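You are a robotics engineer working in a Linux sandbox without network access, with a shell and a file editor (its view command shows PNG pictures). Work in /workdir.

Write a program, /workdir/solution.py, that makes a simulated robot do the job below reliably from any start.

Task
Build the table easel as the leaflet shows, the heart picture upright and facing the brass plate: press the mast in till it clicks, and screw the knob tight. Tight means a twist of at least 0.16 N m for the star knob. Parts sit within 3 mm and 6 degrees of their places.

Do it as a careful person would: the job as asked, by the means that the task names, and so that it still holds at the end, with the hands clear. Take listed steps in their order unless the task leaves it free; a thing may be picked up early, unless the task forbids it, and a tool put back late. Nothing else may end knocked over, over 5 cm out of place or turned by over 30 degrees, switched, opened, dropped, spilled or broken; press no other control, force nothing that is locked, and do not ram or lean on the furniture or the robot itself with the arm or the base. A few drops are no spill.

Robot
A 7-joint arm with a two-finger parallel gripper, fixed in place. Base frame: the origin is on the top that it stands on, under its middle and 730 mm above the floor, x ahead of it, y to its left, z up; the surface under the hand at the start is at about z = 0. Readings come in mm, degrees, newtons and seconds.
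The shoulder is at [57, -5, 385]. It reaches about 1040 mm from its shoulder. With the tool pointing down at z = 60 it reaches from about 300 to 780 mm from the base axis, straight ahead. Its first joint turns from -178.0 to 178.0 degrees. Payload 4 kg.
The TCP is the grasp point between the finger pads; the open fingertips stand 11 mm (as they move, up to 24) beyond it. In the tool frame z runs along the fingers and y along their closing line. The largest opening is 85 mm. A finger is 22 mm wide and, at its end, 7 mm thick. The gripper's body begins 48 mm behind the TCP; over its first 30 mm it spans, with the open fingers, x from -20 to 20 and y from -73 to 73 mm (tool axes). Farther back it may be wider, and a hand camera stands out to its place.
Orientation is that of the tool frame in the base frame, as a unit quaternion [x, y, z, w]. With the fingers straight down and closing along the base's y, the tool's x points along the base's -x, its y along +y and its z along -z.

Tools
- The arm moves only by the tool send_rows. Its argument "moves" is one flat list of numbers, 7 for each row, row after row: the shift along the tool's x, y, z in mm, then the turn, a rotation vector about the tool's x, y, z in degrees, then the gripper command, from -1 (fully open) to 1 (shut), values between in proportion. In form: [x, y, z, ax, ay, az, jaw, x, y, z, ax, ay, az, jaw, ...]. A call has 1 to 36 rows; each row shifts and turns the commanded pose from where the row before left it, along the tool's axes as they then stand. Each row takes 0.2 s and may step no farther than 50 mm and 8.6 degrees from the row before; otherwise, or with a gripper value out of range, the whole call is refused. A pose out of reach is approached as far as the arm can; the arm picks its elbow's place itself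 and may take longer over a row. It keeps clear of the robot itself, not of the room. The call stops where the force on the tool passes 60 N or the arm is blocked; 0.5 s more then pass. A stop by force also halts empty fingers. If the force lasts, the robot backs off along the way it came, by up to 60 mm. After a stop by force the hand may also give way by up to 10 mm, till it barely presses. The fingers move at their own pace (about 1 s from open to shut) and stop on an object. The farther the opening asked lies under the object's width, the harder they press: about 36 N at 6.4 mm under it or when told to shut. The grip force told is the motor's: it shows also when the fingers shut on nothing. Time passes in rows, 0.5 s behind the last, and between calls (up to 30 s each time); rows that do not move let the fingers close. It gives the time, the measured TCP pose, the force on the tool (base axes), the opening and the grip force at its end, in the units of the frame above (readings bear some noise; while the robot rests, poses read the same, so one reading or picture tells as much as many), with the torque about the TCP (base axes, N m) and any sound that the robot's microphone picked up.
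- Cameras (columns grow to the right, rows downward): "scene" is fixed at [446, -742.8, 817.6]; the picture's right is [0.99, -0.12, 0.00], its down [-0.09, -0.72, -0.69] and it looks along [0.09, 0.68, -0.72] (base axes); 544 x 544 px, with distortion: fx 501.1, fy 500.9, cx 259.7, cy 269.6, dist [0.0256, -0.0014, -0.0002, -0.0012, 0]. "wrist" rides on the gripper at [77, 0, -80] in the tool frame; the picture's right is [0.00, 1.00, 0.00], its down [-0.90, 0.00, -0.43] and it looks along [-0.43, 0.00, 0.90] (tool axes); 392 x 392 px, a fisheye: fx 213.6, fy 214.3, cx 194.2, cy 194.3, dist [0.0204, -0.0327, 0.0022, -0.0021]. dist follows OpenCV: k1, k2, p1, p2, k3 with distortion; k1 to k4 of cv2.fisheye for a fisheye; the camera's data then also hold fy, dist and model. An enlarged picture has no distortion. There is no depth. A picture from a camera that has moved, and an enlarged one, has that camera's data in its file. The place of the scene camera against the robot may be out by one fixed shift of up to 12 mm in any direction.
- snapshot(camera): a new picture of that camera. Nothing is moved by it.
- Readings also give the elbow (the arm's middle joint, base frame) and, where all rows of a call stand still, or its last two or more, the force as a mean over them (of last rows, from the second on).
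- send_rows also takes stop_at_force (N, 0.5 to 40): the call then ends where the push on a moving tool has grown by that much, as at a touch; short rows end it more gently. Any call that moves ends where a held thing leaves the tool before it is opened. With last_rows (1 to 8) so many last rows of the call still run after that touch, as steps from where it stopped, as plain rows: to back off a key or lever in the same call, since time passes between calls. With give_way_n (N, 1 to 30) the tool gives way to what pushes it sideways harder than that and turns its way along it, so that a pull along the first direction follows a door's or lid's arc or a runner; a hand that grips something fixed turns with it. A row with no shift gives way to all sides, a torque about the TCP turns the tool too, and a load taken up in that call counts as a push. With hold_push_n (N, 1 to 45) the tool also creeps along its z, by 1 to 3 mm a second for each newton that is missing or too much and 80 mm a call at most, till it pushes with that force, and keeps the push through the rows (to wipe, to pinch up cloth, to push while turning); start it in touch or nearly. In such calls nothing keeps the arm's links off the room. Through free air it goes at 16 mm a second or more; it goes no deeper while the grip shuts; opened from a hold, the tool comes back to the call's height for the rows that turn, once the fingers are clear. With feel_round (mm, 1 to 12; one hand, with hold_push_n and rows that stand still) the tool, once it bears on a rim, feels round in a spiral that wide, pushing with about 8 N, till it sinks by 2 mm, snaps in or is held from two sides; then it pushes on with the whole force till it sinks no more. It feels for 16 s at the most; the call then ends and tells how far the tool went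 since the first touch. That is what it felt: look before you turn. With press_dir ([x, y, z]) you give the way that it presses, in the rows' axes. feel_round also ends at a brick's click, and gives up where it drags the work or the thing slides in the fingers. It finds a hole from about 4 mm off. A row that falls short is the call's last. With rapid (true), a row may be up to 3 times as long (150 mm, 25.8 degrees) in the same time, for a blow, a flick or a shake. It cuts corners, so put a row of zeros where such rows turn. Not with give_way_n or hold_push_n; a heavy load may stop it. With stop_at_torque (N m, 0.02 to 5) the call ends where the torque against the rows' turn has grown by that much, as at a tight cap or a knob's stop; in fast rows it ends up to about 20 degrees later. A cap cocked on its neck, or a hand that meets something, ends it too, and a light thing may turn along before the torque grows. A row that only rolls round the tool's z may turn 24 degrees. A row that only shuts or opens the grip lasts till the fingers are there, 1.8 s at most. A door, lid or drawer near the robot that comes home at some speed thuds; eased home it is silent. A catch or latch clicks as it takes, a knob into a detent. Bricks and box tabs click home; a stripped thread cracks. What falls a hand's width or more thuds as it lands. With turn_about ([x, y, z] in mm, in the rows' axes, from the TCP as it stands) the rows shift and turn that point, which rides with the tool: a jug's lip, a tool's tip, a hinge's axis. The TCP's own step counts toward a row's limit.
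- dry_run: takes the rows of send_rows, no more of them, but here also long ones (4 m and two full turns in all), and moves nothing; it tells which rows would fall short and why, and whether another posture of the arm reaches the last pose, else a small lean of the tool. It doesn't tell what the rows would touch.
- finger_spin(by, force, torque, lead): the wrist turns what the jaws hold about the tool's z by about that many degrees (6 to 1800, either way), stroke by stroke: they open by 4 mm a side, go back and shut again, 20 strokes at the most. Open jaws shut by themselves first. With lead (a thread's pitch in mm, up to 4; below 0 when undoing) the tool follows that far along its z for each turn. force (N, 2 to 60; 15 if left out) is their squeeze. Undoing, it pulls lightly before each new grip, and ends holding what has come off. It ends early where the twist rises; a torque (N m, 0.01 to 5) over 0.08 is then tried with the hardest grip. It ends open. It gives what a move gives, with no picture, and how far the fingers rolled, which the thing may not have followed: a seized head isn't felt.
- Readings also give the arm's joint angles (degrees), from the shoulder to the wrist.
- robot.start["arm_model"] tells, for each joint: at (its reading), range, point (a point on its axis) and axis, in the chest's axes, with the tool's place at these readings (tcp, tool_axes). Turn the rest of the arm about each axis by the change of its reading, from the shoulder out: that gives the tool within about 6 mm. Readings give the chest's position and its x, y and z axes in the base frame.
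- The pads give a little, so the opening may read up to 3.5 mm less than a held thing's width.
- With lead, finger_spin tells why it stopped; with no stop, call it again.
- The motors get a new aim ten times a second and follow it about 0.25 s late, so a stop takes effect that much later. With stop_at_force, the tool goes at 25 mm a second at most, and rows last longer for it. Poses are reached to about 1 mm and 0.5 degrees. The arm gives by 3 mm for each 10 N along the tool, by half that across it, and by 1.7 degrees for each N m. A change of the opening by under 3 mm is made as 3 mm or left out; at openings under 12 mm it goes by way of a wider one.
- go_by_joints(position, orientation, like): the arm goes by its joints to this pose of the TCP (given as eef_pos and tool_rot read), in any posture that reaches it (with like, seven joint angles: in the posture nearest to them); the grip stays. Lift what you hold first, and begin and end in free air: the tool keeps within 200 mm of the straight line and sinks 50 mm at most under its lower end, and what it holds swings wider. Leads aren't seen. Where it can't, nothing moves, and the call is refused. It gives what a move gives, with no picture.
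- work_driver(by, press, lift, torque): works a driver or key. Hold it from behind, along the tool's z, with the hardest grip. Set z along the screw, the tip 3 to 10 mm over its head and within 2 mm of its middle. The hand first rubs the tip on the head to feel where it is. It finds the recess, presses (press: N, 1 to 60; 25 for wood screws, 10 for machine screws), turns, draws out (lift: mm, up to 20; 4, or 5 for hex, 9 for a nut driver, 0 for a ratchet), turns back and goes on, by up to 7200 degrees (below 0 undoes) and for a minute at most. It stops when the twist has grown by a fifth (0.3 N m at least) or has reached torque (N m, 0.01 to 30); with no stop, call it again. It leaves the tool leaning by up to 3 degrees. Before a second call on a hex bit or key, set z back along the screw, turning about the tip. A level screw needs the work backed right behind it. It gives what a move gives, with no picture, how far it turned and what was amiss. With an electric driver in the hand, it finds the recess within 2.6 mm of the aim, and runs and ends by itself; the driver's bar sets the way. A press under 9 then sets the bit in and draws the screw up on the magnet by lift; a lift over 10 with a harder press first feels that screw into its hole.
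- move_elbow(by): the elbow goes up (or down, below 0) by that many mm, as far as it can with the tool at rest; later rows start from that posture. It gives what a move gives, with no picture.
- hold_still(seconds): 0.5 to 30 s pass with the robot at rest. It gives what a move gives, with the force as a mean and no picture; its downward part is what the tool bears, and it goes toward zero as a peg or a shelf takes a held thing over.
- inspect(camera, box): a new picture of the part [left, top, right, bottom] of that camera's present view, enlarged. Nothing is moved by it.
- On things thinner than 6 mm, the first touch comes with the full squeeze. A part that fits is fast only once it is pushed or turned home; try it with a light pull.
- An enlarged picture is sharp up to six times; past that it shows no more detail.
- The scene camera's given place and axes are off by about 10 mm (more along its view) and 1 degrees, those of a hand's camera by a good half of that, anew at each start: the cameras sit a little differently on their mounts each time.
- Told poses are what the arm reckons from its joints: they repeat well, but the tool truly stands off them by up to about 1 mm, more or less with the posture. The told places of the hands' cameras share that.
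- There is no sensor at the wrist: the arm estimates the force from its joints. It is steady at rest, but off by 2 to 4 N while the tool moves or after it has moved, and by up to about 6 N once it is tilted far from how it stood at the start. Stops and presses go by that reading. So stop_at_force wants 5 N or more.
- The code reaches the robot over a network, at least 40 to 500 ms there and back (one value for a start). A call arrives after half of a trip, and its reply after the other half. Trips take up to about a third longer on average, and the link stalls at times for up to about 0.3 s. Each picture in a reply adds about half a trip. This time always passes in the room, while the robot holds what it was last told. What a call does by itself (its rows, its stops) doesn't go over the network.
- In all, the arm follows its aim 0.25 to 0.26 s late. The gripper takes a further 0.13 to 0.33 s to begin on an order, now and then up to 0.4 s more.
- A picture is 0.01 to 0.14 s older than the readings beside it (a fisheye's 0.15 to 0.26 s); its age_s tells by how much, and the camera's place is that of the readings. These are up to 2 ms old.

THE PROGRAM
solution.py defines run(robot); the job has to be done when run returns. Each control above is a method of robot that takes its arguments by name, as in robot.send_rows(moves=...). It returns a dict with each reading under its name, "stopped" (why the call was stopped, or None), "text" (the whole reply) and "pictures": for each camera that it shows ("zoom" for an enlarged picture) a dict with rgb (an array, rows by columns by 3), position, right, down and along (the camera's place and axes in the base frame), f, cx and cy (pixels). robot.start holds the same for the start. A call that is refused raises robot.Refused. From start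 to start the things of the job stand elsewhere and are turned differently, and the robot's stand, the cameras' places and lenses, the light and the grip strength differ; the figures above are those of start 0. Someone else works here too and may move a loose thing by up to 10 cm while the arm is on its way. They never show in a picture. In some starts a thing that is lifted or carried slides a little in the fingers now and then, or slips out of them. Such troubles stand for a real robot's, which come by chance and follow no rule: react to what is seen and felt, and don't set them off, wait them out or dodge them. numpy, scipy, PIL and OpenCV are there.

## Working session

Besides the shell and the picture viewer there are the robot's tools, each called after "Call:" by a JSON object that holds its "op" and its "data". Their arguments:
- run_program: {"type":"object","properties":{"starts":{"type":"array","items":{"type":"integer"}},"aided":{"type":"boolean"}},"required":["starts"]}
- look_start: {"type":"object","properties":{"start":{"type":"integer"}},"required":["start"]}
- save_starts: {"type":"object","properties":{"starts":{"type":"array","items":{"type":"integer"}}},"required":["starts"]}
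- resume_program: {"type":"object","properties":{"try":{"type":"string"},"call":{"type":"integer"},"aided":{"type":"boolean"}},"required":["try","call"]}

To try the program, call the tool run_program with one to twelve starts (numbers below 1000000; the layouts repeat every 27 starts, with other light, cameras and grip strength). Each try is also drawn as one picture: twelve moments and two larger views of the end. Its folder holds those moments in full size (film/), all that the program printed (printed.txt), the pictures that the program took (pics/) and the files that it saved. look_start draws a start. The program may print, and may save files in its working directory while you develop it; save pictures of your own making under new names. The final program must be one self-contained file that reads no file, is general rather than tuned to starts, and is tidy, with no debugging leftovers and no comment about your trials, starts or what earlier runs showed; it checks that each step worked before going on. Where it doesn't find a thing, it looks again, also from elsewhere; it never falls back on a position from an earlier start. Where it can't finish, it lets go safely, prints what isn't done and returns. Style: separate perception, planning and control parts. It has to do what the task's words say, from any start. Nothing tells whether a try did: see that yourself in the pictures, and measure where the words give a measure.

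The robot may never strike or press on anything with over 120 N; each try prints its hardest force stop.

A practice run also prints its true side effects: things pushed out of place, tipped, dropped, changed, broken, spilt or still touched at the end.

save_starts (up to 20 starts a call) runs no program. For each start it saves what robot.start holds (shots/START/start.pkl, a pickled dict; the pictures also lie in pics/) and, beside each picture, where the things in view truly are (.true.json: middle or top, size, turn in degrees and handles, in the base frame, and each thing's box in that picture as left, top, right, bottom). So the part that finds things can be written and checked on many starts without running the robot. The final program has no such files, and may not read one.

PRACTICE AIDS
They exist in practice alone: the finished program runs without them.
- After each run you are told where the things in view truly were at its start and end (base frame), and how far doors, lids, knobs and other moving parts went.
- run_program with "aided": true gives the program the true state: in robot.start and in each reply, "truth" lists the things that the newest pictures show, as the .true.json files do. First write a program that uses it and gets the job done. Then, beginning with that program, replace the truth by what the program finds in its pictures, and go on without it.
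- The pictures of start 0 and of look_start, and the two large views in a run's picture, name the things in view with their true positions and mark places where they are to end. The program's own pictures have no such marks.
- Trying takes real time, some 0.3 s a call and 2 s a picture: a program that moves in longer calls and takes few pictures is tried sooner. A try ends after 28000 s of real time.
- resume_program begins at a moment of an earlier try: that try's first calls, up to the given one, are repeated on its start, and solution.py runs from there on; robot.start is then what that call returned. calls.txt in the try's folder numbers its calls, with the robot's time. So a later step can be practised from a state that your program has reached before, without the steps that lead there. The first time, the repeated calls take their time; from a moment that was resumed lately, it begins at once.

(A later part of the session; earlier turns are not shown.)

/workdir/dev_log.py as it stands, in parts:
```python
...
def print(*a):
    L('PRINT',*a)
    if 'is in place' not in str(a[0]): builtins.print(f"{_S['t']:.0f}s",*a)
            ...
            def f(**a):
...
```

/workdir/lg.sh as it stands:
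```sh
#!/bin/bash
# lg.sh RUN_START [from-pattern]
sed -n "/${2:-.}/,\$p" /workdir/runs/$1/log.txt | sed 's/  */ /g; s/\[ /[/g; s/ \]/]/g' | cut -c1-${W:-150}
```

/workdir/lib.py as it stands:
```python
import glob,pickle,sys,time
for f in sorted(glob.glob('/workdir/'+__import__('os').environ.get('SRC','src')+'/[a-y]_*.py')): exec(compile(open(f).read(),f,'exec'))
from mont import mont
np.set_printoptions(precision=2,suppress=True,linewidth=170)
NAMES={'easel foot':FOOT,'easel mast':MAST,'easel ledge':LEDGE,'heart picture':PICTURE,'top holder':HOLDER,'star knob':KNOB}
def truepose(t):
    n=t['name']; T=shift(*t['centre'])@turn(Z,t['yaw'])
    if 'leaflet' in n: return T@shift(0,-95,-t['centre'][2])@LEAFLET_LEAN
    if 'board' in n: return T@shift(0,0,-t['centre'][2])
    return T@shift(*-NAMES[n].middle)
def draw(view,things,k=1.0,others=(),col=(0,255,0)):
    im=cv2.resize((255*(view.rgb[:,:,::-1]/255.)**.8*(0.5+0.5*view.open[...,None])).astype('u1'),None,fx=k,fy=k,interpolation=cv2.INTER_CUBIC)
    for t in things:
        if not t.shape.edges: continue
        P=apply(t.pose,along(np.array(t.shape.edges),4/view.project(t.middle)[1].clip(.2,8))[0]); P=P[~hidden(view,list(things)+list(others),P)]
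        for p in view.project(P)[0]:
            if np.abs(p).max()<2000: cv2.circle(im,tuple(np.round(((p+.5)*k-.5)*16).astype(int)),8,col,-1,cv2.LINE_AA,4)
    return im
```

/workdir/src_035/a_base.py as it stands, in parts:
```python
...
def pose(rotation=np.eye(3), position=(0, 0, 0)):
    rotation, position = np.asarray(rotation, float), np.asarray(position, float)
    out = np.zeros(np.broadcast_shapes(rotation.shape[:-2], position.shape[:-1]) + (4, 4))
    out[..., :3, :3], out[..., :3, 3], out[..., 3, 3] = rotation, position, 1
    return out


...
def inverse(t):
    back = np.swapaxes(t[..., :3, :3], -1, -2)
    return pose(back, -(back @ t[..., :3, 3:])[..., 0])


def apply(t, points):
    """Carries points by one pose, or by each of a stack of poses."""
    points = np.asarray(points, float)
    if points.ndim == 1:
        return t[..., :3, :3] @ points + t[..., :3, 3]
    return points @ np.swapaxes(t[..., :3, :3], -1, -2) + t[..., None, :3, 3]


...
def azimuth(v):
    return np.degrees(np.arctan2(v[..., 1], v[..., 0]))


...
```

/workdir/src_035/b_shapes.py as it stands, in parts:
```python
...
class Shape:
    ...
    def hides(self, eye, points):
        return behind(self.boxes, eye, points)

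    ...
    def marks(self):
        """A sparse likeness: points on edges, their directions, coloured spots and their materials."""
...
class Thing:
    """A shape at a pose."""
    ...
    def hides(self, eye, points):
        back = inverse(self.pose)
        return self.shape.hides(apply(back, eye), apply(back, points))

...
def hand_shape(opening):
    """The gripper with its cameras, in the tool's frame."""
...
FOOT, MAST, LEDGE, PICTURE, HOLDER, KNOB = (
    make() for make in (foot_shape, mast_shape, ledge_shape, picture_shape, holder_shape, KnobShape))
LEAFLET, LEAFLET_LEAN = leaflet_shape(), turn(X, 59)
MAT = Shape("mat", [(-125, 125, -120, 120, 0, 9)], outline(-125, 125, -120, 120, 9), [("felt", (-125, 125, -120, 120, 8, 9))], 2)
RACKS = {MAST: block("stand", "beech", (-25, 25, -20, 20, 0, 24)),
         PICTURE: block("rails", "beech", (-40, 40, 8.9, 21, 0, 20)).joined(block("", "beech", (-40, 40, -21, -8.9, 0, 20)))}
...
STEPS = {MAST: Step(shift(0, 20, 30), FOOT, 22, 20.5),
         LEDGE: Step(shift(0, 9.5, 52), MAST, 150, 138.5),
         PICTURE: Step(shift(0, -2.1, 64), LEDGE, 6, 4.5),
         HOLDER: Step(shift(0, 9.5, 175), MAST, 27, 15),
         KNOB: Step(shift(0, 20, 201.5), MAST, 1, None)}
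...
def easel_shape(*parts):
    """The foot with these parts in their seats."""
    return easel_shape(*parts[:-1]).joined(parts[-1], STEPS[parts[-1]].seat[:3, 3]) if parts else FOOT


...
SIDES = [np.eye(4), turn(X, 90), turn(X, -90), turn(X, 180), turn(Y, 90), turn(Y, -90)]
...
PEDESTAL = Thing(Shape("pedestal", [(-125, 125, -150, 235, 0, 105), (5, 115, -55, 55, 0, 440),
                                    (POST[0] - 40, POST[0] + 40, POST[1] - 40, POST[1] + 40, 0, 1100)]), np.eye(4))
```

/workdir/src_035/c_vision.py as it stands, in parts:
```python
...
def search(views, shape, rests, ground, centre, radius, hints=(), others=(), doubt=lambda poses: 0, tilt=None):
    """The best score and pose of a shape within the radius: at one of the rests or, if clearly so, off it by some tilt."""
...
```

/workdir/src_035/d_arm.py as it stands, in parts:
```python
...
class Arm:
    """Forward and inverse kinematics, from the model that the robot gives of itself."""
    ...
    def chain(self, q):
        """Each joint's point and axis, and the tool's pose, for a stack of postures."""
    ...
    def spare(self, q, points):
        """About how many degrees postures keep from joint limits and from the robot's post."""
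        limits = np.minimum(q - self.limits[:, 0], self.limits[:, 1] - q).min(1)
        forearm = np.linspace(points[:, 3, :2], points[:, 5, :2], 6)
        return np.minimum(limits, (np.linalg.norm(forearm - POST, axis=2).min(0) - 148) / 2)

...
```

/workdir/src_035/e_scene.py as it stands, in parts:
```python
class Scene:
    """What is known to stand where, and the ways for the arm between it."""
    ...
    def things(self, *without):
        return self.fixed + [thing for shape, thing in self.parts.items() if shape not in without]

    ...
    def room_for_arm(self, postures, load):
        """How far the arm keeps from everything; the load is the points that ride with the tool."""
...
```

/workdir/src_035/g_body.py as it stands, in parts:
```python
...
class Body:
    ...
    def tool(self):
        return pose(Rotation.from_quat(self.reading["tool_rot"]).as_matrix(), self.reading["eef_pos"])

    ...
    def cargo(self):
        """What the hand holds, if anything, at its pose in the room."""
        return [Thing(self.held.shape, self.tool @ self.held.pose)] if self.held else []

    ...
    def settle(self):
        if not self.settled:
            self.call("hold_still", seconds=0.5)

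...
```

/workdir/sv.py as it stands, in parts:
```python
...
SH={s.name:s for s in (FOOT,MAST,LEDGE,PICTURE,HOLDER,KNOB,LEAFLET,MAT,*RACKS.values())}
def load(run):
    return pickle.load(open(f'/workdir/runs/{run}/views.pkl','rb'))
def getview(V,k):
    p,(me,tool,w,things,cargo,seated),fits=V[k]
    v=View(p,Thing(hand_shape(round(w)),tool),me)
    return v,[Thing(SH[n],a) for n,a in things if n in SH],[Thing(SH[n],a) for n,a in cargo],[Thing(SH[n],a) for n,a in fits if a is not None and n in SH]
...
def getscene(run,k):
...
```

```bash
cd /workdir && export OMP_NUM_THREADS=1 OPENBLAS_NUM_THREADS=1 && W=170 ./lg.sh 035_start74 " 378 " | grep -v "swing\|arrived" | head -30; python3 sv.py 035_start74 1r 2r 25 34 35 37; cat > t38.py <<'E'
from sv import *
st=pickle.load(open('runs/035_start69/start.pkl','rb'))
print(st['eef_pos'],st['joint angles'],st['tool_rot'])
arm=Arm(st); q=np.array(st['joint angles']); j,_,t=arm.chain(q[None]); print('spare',arm.spare(q[None],j),j[0].round(),arm.limits.T)
sc=Scene(arm); load_=hand_shape(85).points
print('room',sc.room_for_arm(q[None],load_))
E
python3 t38.py
```

```text
 378 grip 52.8 35.8 [-0.2, -0.2, -1.2] 
 382 in hand v49 [0.5 0.2 0.1 0. 0.1 -0.] 0.48 err [-1.4 0.9 -0.4] yaw -0.4 tilt 0.2/0
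 382 DEST [529.1 81.6 51.2] True
 382 low 34 z 78 q [41. 48. 15. 76. 22. 79. -130.] 4s
 395 in hand v50 [0. 0.1 -0.1 -0. 0. -0.] 0.50 err [-0.2 -1.4 -0.6] yaw -0.5 tilt 1.3/1
 395 easel v51 0.03 err [-0.3 -1.3 -0.6] yaw -0.5 tilt 0.0/0 mast [2. -0.1 -0.2 0. -1. 0.1]
 395 low 14 z 232 q [23. 22. 21. 92. -8. 67. -140.] 1s
 404 search foot n=1 v52 0.09 [519.4 87. 100.2] err [-0.6 2. 74.2] yaw -9.9 tilt 0.1/0 1s
 404 low 34 z 303 q [1. 29. -21. 65. 10. 87. 20.] 2s
 416 search foot n=2 v53 0.10 [756.4 -35.2 99.9] err [236.4 -120.2 73.9] yaw -42.9 tilt 0.0/0 2s
 416 low 14 z 391 q [-20. 3. -8. 85. 0. 82. -1.] 1s
 424 search foot n=4 v57 0.27 [518.9 84.5 100.1] err [-1.1 -0.5 74.1] yaw -0.5 tilt 0.1/0 3s
 424 DEST [528.3 84.1 51.1] True
 424 low none 5s
 442 in hand v58 [-0. 0. 0. 0. -0. -0.] 0.47 err [-0.2 -0.9 -0.] yaw -0.3 tilt 0.1/0
 442 easel v59 0.09 err [-1.2 -0.4 -0.9] yaw -0.5 tilt 0.1/0 mast [0. 0. 0. 0. 0. 0.]
 442 low 14 z 232 q [9. 22. 1. 92. -0. 66. -148.] 1s
 451 search foot n=1 v60 0.08 [740.6 -47.6 100.1] err [220.6 -132.6 74.1] yaw -43.3 tilt 0.0/0 1s
 451 low 35 z 304 q [-8. 33. -40. 65. 20. 89. 12.] 4s
 465 search foot n=2 v61 0.14 [334.3 295.3 100.1] err [-185.7 210.3 74.1] yaw -42.0 tilt 0.0/0 2s
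 465 low 14 z 391 q [-41. 4. -31. 84. 3. 82. -3.] 1s
 473 search foot n=4 v65 0.27 [518.7 84.7 100.1] err [-1.3 -0.3 74.1] yaw -0.4 tilt 0.1/0 3s
 473 DEST [528.1 84.4 51.1] True
 473 low none 5s
 492 in hand v66 [-0. -0. -0. -0. -0. 0.] 0.47 err [-0.8 -0.9 -0.9] yaw -0.3 tilt 0.2/0
 492 easel v67 0.09 err [-1.4 -0.2 -0.9] yaw -0.4 tilt 0.1/0 mast [0. 0. 0. 0. 0. 0.]
 492 low 14 z 232 q [9. 22. 0. 92. -0. 66. -149.] 1s
 500 search foot n=1 v68 0.12 [519.3 86.9 100.1] err [-0.7 1.9 74.1] yaw -7.8 tilt 0.0/0 1s
 500 low 34 z 304 q [-8. 33. -41. 65. 21. 89. 12.] 2s
 512 search foot n=2 v69 0.14 [337.4 298.2 100.2] err [-182.6 213.2 74.2] yaw -42.1 tilt 0.0/0 2s
[0.0, 432.1, 348.7] [93.8, 20.5, -5.4, 92.3, 2.0, 67.3, 80.4] [-0.001, 1.0, 0.001, 0.0]
spare [-15.73] [[ 60.   0. 256.]
 [ 66.   0. 385.]
 [ 67.  74. 582.]
 [ 56. 147. 779.]
 [ 17. 335. 699.]
 [  1. 432. 658.]
 [  1. 432. 491.]] [[-175. -126. -175.    2. -175. -117. -175.]
 [ 175.  126.  175.  145.  175.  117.  175.]]
room 0.0
```

View /workdir/v/sv.png

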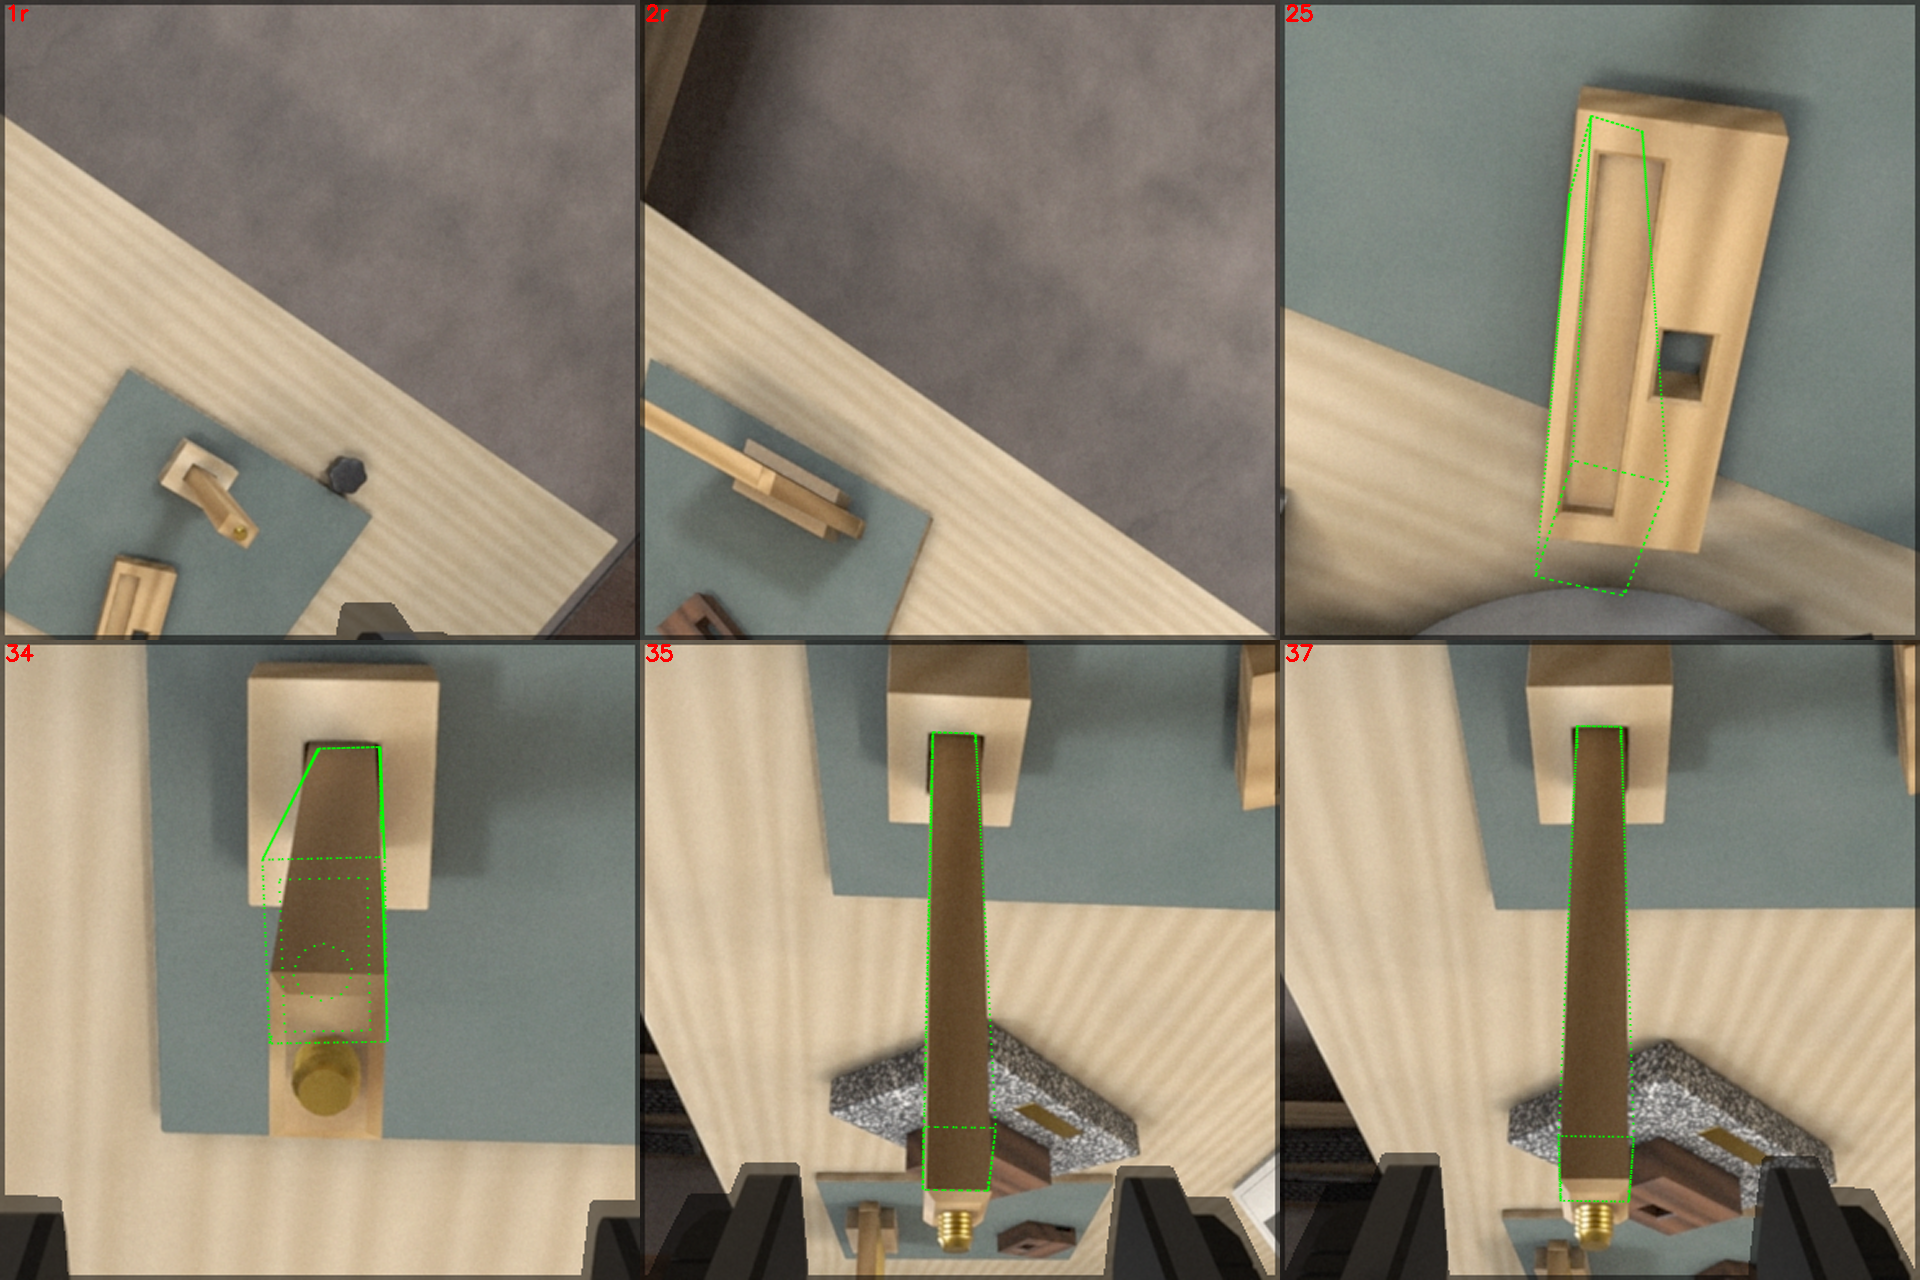

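```bash
cd /workdir && export OMP_NUM_THREADS=1 OPENBLAS_NUM_THREADS=1 && python3 sv.py 035_start74 51 59 52 && sed -n '1,/^def score/p' src/c_vision.py
```

```text
# ======================================================================================
# Perception
# ======================================================================================

def blur(image, sigma):
    return cv2.GaussianBlur(np.float32(image), (0, 0), sigma)


def lookup(image, pixels):
    pixels = np.asarray(pixels, np.float32)
    return cv2.remap(image, pixels[..., 0], pixels[..., 1], cv2.INTER_LINEAR, borderMode=cv2.BORDER_REPLICATE)


class View:
    """An enlarged picture of the wrist camera."""

    def __init__(self, picture, hand, mount):
        self.rgb, self.size, self.hand = picture["rgb"], len(picture["rgb"]), hand
        self.lens = np.array([[picture["f"], 0, picture["cx"]], [0, picture["f"], picture["cy"]], [0, 0, 1]])
        red, green, blue = np.moveaxis(blur(self.rgb, 0.7), 2, 0)
        self.tone = np.dstack([(red + green + blue) / 3, 1.5 * (red - green), 1.5 * (green - blue)])
        self.settle(mount, hand)

    def settle(self, mount, *covers):
        """Sets how the camera sat on the hand, and blanks out the things that cover the view."""
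        self.pose, self.fields = self.hand.pose @ mount, {}
        self.open = np.pad(np.ones((self.size - 6, self.size - 6), np.float32), 3)
        self.unexplained = np.ones_like(self.open)
        for thing in covers:
            for box in thing.shape.boxes:
                points = apply(inverse(self.pose) @ thing.pose, skin(box, 25))
                points = points[points[:, 2] > 15] @ self.lens.T
                if len(points):
                    hull = cv2.convexHull((points[:, :2] / points[:, 2:]).astype(np.int32))
                    cv2.polylines(cv2.fillConvexPoly(self.open, hull, 0), [hull], True, 0, 4)

    def discount(self, things):
        """Lets the edges of known things count for nothing in a search."""
        for thing in things:
            if thing.shape.edges and self.shows(thing.middle, thing.shape.radius):
                others = [other for other in things if other is not thing]
                thing = Thing(thing.shape, fit([self], [thing], others, (2, 2, 0.5, 0.2, 0.2, 1))[0])
                _, pixels, _, scales = traced(self, thing.pose, *along(np.array(thing.shape.edges), 1)[:2], [thing, *others])
                for pixel, scale in zip(pixels.round().astype(int).tolist(), scales):
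                    cv2.circle(self.unexplained, pixel, int(2 + 0.8 * scale), 0, -1)
        self.fields = {}

    def project(self, points):
        """The pixels of points, and how many pixels a millimetre spans there."""
        p = apply(inverse(self.pose), points) @ self.lens.T
        depth = np.maximum(p[..., 2], 1)
        return p[..., :2] / depth[..., None], self.lens[0, 0] / depth

    def shows(self, points, margin=0.0):
        pixels, scale = self.project(points)
        return np.abs(pixels - self.size / 2).max(-1) < self.size / 2 + margin * np.minimum(scale, 5)

    def likeness(self):
        """How much each pixel looks like each material."""
        red, green, blue = np.moveaxis(np.log(blur(self.rgb, 1.2) + 12), 2, 0)
        bright = (red + green + blue) / 3
        colours = np.dstack([red - green, green - blue, bright - np.percentile(bright, 85)])
        likeness = np.zeros((len(MATERIALS), self.size, self.size), np.float16)
        for k, (low, high) in enumerate(np.float32(list(MATERIALS.values())).swapaxes(1, 2)):
            inside = np.minimum(colours - low, high - colours) / np.float32([0.08, 0.1, 0.4])
            likeness[k] = np.clip(1 + inside, 0, 1).prod(-1)
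        likeness[list(MATERIALS).index("yellow"), blur(self.rgb, 2).min(2) > GLARE] = 1
        return likeness

    def field(self, scale):
        """The way that edges run (as a doubled angle) within about so many pixels, and whether a pixel counts."""
        level = int(np.clip(round(2 * np.log2(scale)), 0, 10))
        if level not in self.fields:
            scale = 2 ** (level / 2)
            tone = blur(self.tone, 0.2 + scale / 8)
            dy, dx = np.gradient(tone, axis=(0, 1)) / (tone[..., :1] + 30)
            xx, yy, xy = (dx * dx).sum(2), (dy * dy).sum(2), (dx * dy).sum(2)
            way = np.dstack([yy - xx, -2 * xy]) * (self.open * self.unexplained / (xx + yy + FAINT ** 2))[..., None]
            way = (blur(way, scale) - 0.7 * blur(way, 3 * scale)) * (1 + 0.8 * scale)
            way /= np.sqrt(0.5 + (way ** 2).sum(2, keepdims=True))
            self.fields = dict(list(self.fields.items())[-1:])
            self.fields[level] = np.float32(np.dstack([way, self.open]))
        return self.fields[level]

    def rate(self, shape, poses, slack, shown=True):
        """For a stack of poses: the evidence of edges within the slack and of colours; the share and the amount in sight."""
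        points, directions, spots, materials = shape.marks
        n, local = len(points), inverse(self.pose) @ poses
        eye = unit(inverse(local)[:, :3, 3] - shape.focus)
        facing = shape.sight[(np.degrees(np.arcsin(eye[:, 2])) / 10.01 + 9).astype(int), (azimuth(eye) / 10.01 + 18).astype(int)]
        m = (self.lens @ local[:, :3]).astype(np.float32).swapaxes(0, 1).reshape(-1, 4)
        u, v, depth = (m[:, :3] @ np.float32(np.vstack([points, spots]).T) + m[:, 3:]).reshape(3, len(poses), -1)
        depth = np.maximum(depth, 1)
        u, v = u / depth, v / depth
        du, dv, dz = (m[:, :3] @ np.float32(directions.T)).reshape(3, len(poses), -1)
        du, dv = du - u[:, :n] * dz, dv - v[:, :n] * dz
        length = np.sqrt(du * du + dv * dv) + 1e-3
        field = cv2.remap(self.field(slack * self.lens[0, 0] / depth[:, 0].mean()), u, v, cv2.INTER_LINEAR)
        counted = facing * shown * field[..., 2]
        edge = (counted[:, :n] * (field[:, :n, 0] * (du * du - dv * dv) + field[:, :n, 1] * 2 * du * dv) / length).sum(1)
        whole = (facing[:, :n] * length).sum(1) + 1
        share = (counted[:, :n] * length).sum(1) / whole
        rows, columns = (np.clip(w[:, n:], 0, self.size - 1).astype(int) for w in (v, u))
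        colour = (self.likeness[materials, rows, columns] * counted[:, n:]).sum(1) / (counted[:, n:].sum(1) + 0.5)
        return np.array([edge / whole, colour * share, share, whole * share / self.lens[0, 0]])


FAINT, GLARE = 0.03, 215


def hidden(view, things, points):
    return np.any([thing.hides(view.pose[:3, 3], points) for thing in things], 0)


def traced(view, at, points, directions, things):
    """Which points on a shape's edges show past the things; and their pixels, tangents and pixels per millimetre."""
    pixels, scale = view.project(apply(at, points))
    tangents = view.project(apply(at, points + directions))[0] - pixels
    keep = (lookup(view.open, pixels[None])[0] > 0.9) & (np.linalg.norm(tangents, axis=1) > 0.2 * scale)
    keep &= ~hidden(view, things, apply(at, points))
    return keep, pixels[keep], tangents[keep], scale[keep]


def tones_across(view, pixels, normals, offsets):
    """The tones at offsets along the normals, each as a mean along the edge."""
    grid = pixels[:, None, None] + offsets[:, None, None] * normals[:, None, None]
    grid = grid + np.arange(-4, 5)[:, None] * (normals @ [[0, 1], [-1, 0]])[:, None, None]
    return lookup(view.tone, grid.reshape(len(pixels), -1, 2)).reshape(len(pixels), len(offsets), -1, 3).mean(2)


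def proof(view, thing, others):
    """By how many millimetres a thing's edges that show boldly outweigh those that don't."""
    _, pixels, tangents, scale = traced(view, thing.pose, *along(np.array(thing.shape.edges), 1)[:2], [thing, *others])
    if not len(pixels):
        return 0.0
    offsets = np.add.outer(np.array([-1, 1]) * max(1, 0.35 * scale.mean()), np.array([-0.4, 0, 0.4]) * scale.mean())
    tones = tones_across(view, pixels, unit(tangents) @ [[0, 1], [-1, 0]], offsets.ravel())
    bold = np.linalg.norm(tones[:, :3] - tones[:, 3:], axis=2).max(1) / (tones[..., 0].mean(1) + 30) / (2 * FAINT)
    return np.sum((bold ** 3 - 1) / (bold ** 3 + 1) * np.linalg.norm(tangents, axis=1) / scale)


def find_edges(view, pixels, normals, slack):
    """How far along the normals the picture's edges lie from these pixels, and how clear they are."""
    reach = np.ceil(2.5 * slack) + 1
    across = np.arange(-reach, reach + 0.1, 0.5)
    profile = tones_across(view, pixels, normals, across)
    steep = 2 * np.linalg.norm(np.gradient(profile, axis=1), axis=2) / (profile[..., :1].mean(1) + 30)
    peaks = (steep[:, 1:-1] >= steep[:, :-2]) & (steep[:, 1:-1] > steep[:, 2:])
    k = np.argmax(peaks * np.sqrt(steep[:, 1:-1]) * np.exp(-0.5 * (across[1:-1] / slack) ** 2), 1)
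    rows = np.arange(len(pixels))
    a, b, c = (steep[rows, k + j] for j in range(3))
    offsets = across[k + 1] + 0.25 * np.clip((a - c) / np.minimum(a - 2 * b + c, -1e-9), -1, 1)
    return offsets, np.minimum(b / FAINT, 1) * peaks[rows, k]


def fit(views, things, others, spread, start=None, axes=np.eye(3)):
    """Lays the edges of things that move as one onto those in the views.

    The first thing is believed to be at its pose within the spread (along the axes, and about them at its middle).
    Returns its best pose and how firmly the views hold that (as an inverse covariance).
    """
    believed = pose(axes, things[0].middle)
    members = [(thing.shape, inverse(believed) @ thing.pose) for thing in things]
    now = believed if start is None else start @ inverse(members[0][1])
    edges = np.vstack([apply(at, np.array(shape.edges)) for shape, at in members])
    prior, firmness = np.diag(1 / np.square(spread)), np.zeros((6, 6))
    for slack in (3, 2, 1.5, 1.2, 1):
        slopes, misses, weights = [np.zeros((0, 6))], [[]], [[]]
        for view in views:
            points, directions, owners = along(edges, 8 / view.project(now[:3, 3])[1].clip(0.2, 8))
            covers = others + [Thing(shape, now @ at) for shape, at in members]
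            keep, pixels, tangents, scale = traced(view, now, points, directions, covers)
            if keep.any():
                points, normals = points[keep], unit(tangents) @ [[0, 1], [-1, 0]]
                moves = [view.project(apply(now, points + 0.01 * axis))[0] - pixels for axis in (X, Y, Z)]
                pull = 100 * np.einsum("kij,ij->ik", moves, normals)
                offsets, clear = find_edges(view, pixels, normals, slack)
                slopes.append(np.c_[pull, np.radians(np.cross(points, pull))])
                misses.append(offsets)
                shared = np.bincount(owners[keep])[owners[keep]] * (0.05 + (0.12 * scale) ** 2)
                weights.append(clear ** 2 / (slack ** 2 + shared))
        slopes, misses, weights = np.vstack(slopes), np.concatenate(misses), np.concatenate(weights)
        step, drift = np.zeros(6), to_vector(inverse(believed) @ now)
        for _ in range(4):
            weighted = slopes.T * weights / (1 + ((misses - slopes @ step) / (0.6 * slack)) ** 2)
            firmness = weighted @ slopes
            step = np.linalg.solve(firmness + prior, weighted @ misses - prior @ drift)
        now = now @ from_vector(step)
    return now @ members[0][1], firmness


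def evidence(views, shape, poses, slack, others=()):
    """How well the views show the shape at each of a stack of poses (from about 0 to 1), and on how much edge.

    What the others hide is reckoned for the first pose.
    """
    rates, middles = np.zeros((len(views), 4, len(poses)), np.float32), apply(poses, shape.middle)
    for view, rate in zip(views, rates):
        shown = ~hidden(view, others, apply(poses[0], np.vstack(shape.marks[::2])))
        near = np.flatnonzero(view.shows(middles, 0.8 * shape.radius))
        near = near[np.argsort(view.project(middles[near])[1])]
        for k in range(0, len(near), 1500):
            rate[:, near[k:k + 1500]] = view.rate(shape, poses[near[k:k + 1500]], slack, shown)
    edge, colour, share, _ = rates.sum(0, float)
    edge, colour = edge / np.hypot(share, 0.6), colour / (share + 0.01)
    return edge * np.minimum(0.3 + 0.7 * colour, 2 * colour), rates[:, 3].max(0)


def score(*arguments):
```

View /workdir/v/sv.png

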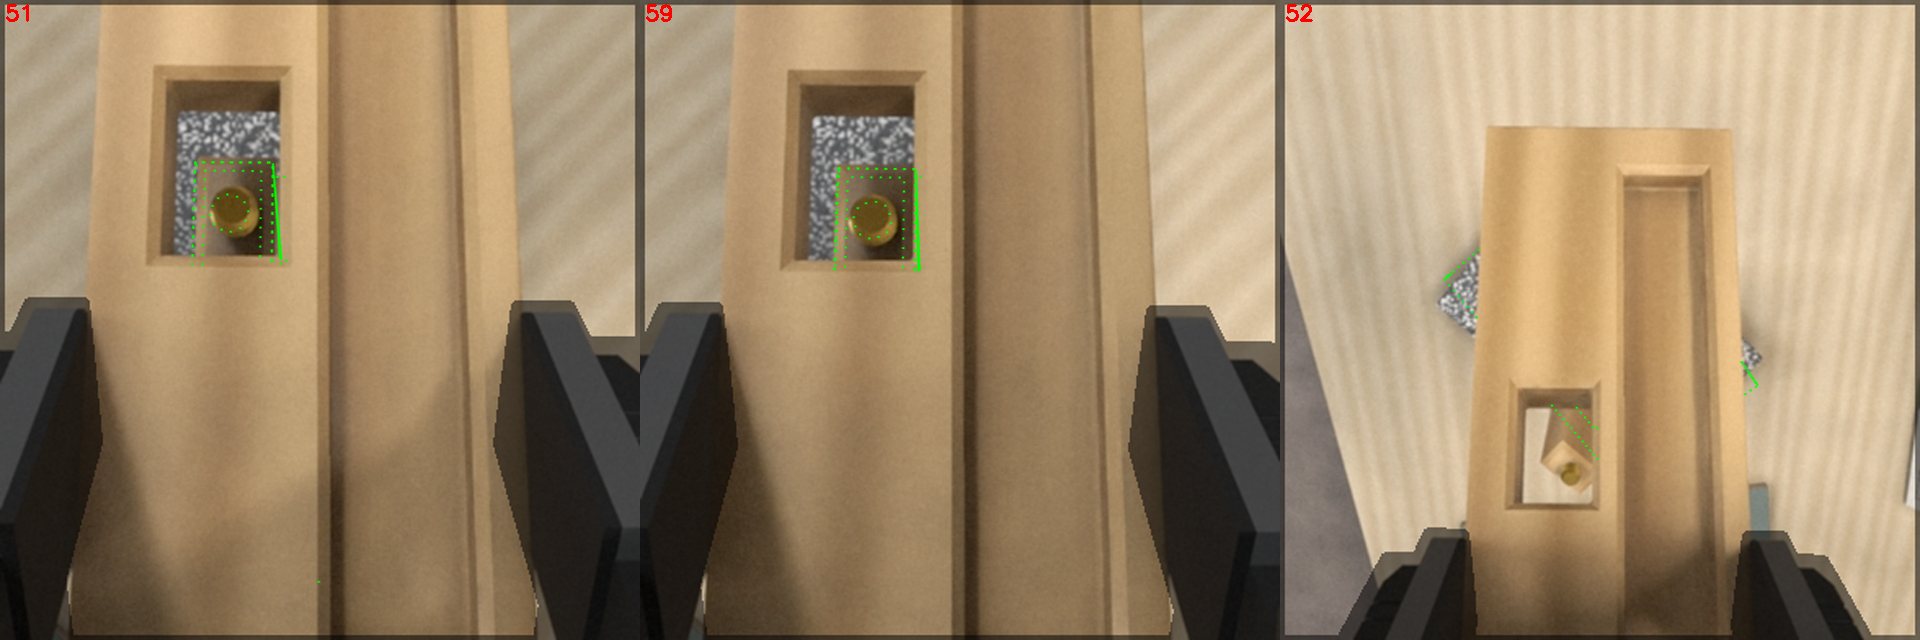

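```bash
cd /workdir && export OMP_NUM_THREADS=1 OPENBLAS_NUM_THREADS=1 && cat > t39.py <<'E'
from sv import *
import glob,re
out=collections.defaultdict(list)
for d in sorted(glob.glob('runs/03[345]_start*')+glob.glob('runs/02[146]_start*')):
    run=d[5:]
    try: V=load(run); log=open(d+'/log.txt').read()
    except Exception: continue
    for k,m in re.findall(r'easel v(\d+) ([-\d.]+)',log):
        k=int(k); p,(me,tool,w,things,cargo,seated),fits=V[k]
        if not cargo: continue
        e=Thing(easel_shape(*[SH[n] for n in seated[0]]),dict(things)['foot']); pts=apply(e.pose,e.shape.marks[0]); eye=(tool@me)[:3,3]
        own=e.hides(eye,pts)
        cov=np.any([t.hides(eye,pts) for t in (Thing(hand_shape(round(w)),tool),Thing(SH[cargo[0][0]],cargo[0][1]))],0)
        out[cargo[0][0]].append((round(1-cov[~own].mean(),2),float(m),round(1-cov.mean(),2)))
for n,v in out.items(): print(n,len(v),[tuple(map(float,x)) for x in sorted(set(v))[:12]],'minmerit',sorted(set(x[1] for x in v))[:6],'median',np.median(v,0))
E
python3 t39.py > o1.txt &
cat > t40.py <<'E'
from sv import *
import glob,time
for d in sorted(glob.glob('runs/03[345]_start*')+glob.glob('runs/02[146]_start*'))[int(sys.argv[1])::int(sys.argv[2])]:
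    run=d[5:]
    try: V=load(run); V[20]
    except Exception: continue
    k=next((k for k,v in enumerate(V) if v[1][4]),None)
    if k is None: continue
    sc,*_=getscene(run,k); me=V[k][1][0]; views=[]
    for j in range(8):
        v=getview(V,j)[0]; v.settle(me,v.hand,*[t for t in sc.things(*STEPS) if t.shape in (FOOT,LEAFLET,PEDESTAL.shape)]); views.append(v)
    found=[]; t0=time.process_time(); s=''
    for i in range(3):
        doubt=lambda P:0.3*np.any([np.linalg.norm(P[:,:3,3]-f[:3,3],axis=1)<200 for f in found],0)
        m,at=search(views,MAT,SIDES[:1],lambda _:sc.table,(0,0,0),1050,doubt=doubt); found.append(at)
        mats=[t for t in sc.fixed if t.shape is MAT]; 
        e=min((np.linalg.norm(t.pose[:2,3]-at[:2,3]),abs((azimuth(t.pose[:3,0])-azimuth(at[:3,0])+90)%180-90)) for t in mats)
        s+=f' | {m:.2f} {e[0]:.0f} {e[1]:.0f}'
        r=[t for t in sc.fixed if t.shape in RACKS.values() and np.linalg.norm(t.pose[:2,3]-at[:2,3])<130]
        if r and i<2: s+=f' {r[0].shape.name[:2]} {(inverse(r[0].pose)@at)[:2,3].round()}'
    print(run,s,f'{time.process_time()-t0:.0f}s',flush=True)
E
timeout 500 python3 t40.py 0 2; wait; cat o1.txt
```

```text
021_start29  | 0.36 0 0 ra [19. 80.] | 0.33 0 0 st [-28.  76.] | 0.17 494 10 12s
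021_start31  | 0.43 0 0 st [-30.  75.] | 0.38 0 0 ra [19. 81.] | 0.12 216 11 11s
021_start35  | 0.42 0 0 ra [19. 80.] | 0.39 0 0 st [-26.  76.] | 0.12 0 0 9s
021_start49  | 0.37 0 0 ra [20. 80.] | 0.35 0 0 st [-29.  75.] | 0.06 202 2 10s
024_start46  | 0.43 0 0 st [-30.  75.] | 0.44 0 0 ra [20. 80.] | 0.13 0 0 10s
024_start48  | 0.35 0 0 ra [19. 80.] | 0.33 3 0 st [-34.  75.] | 0.16 692 7 10s
024_start67  | 0.43 0 0 st [-27.  75.] | 0.35 0 0 ra [18. 80.] | 0.13 203 9 10s
026_start51  | 0.45 0 0 st [-29.  75.] | 0.38 0 0 ra [20. 80.] | 0.15 0 0 11s
026_start53  | 0.50 0 0 st [-29.  75.] | 0.47 0 0 ra [20. 80.] | 0.20 0 0 11s
026_start55  | 0.37 0 1 st [-28.  75.] | 0.36 0 0 ra [19. 81.] | 0.04 1 0 10s
033_start57  | 0.47 0 0 ra [21. 80.] | 0.37 0 0 st [ 30. -75.] | 0.17 0 0 12s
033_start59  | 0.36 0 0 st [-28.  75.] | 0.27 4 0 ra [16. 81.] | 0.14 225 8 8s
033_start61  | 0.38 0 0 ra [20. 80.] | 0.32 5 90 st [-26.  78.] | 0.08 0 0 8s
034_start57  | 0.48 0 0 ra [20. 80.] | 0.35 3 1 st [ 29. -75.] | 0.18 0 0 11s
034_start61  | 0.38 0 0 ra [20. 80.] | 0.31 7 90 st [-28.  75.] | 0.08 0 0 8s
034_start65  | 0.37 0 0 ra [19. 80.] | 0.40 0 0 st [-29.  75.] | 0.11 229 3 10s
035_start71  | 0.39 0 0 ra [20. 80.] | 0.33 2 0 st [-30.  74.] | 0.09 0 0 10s
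035_start73  | 0.42 0 0 st [-30.  75.] | 0.40 0 0 ra [20. 81.] | 0.12 0 0 11s
035_start75  | 0.32 1 0 ra [19. 80.] | 0.34 0 0 st [-32.  73.] | 0.00 250 89 9s
035_start77  | 0.40 1 0 ra [20. 80.] | 0.32 1 0 st [-30.  74.] | 0.12 217 6 11s
035_start79  | 0.35 2 0 ra [20. 79.] | 0.36 0 0 st [-30.  76.] | 0.07 199 15 10s
mast 47 [(0.2, 0.09, 0.12), (0.28, 0.21, 0.27), (0.73, 0.29, 0.71), (0.76, 0.29, 0.78), (0.76, 0.3, 0.78), (0.81, 0.35, 0.83), (0.85, 0.32, 0.85), (0.85, 0.33, 0.86), (0.86, 0.25, 0.9), (0.86, 0.33, 0.86), (0.86, 0.42, 0.86), (0.89, 0.29, 0.91)] minmerit [0.09, 0.21, 0.25, 0.26, 0.27, 0.28] median [0.91 0.31 0.92]
ledge 63 [(0.16, 0.03, 0.18), (0.17, 0.06, 0.18), (0.17, 0.07, 0.18), (0.18, 0.05, 0.19), (0.18, 0.07, 0.19), (0.18, 0.08, 0.19), (0.18, 0.09, 0.19), (0.18, 0.11, 0.19), (0.19, 0.08, 0.21), (0.19, 0.1, 0.21), (0.2, 0.07, 0.2), (0.2, 0.08, 0.2)] minmerit [0.03, 0.05, 0.06, 0.07, 0.08, 0.09] median [0.84 0.36 0.88]
picture 37 [(0.41, 0.25, 0.44), (0.41, 0.27, 0.38), (0.44, 0.29, 0.49), (0.46, 0.25, 0.49), (0.46, 0.28, 0.49), (0.47, 0.23, 0.49), (0.47, 0.28, 0.51), (0.48, 0.25, 0.52), (0.49, 0.27, 0.51), (0.49, 0.27, 0.52), (0.49, 0.28, 0.54), (0.49, 0.29, 0.54)] minmerit [0.22, 0.23, 0.24, 0.25, 0.27, 0.28] median [0.53 0.29 0.57]
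top holder 36 [(0.42, 0.14, 0.41), (0.44, 0.09, 0.41), (0.52, 0.18, 0.53), (0.53, 0.25, 0.51), (0.55, 0.18, 0.54), (0.56, 0.25, 0.56), (0.66, 0.39, 0.64), (0.68, 0.27, 0.68), (0.7, 0.23, 0.7), (0.71, 0.26, 0.73), (0.72, 0.32, 0.74), (0.73, 0.3, 0.74)] minmerit [0.09, 0.14, 0.18, 0.23, 0.25, 0.26] median [0.76 0.3  0.78]
star knob 28 [(0.72, 0.24, 0.69), (0.75, 0.33, 0.69), (0.76, 0.17, 0.84), (0.76, 0.29, 0.81), (0.89, 0.37, 0.88), (0.91, 0.33, 0.94), (0.91, 0.36, 0.94), (0.92, 0.24, 0.93), (0.92, 0.36, 0.95), (0.94, 0.35, 0.93), (0.94, 0.36, 0.92), (0.95, 0.25, 0.96)] minmerit [0.17, 0.24, 0.25, 0.28, 0.29, 0.32] median [0.96 0.34 0.94]
```

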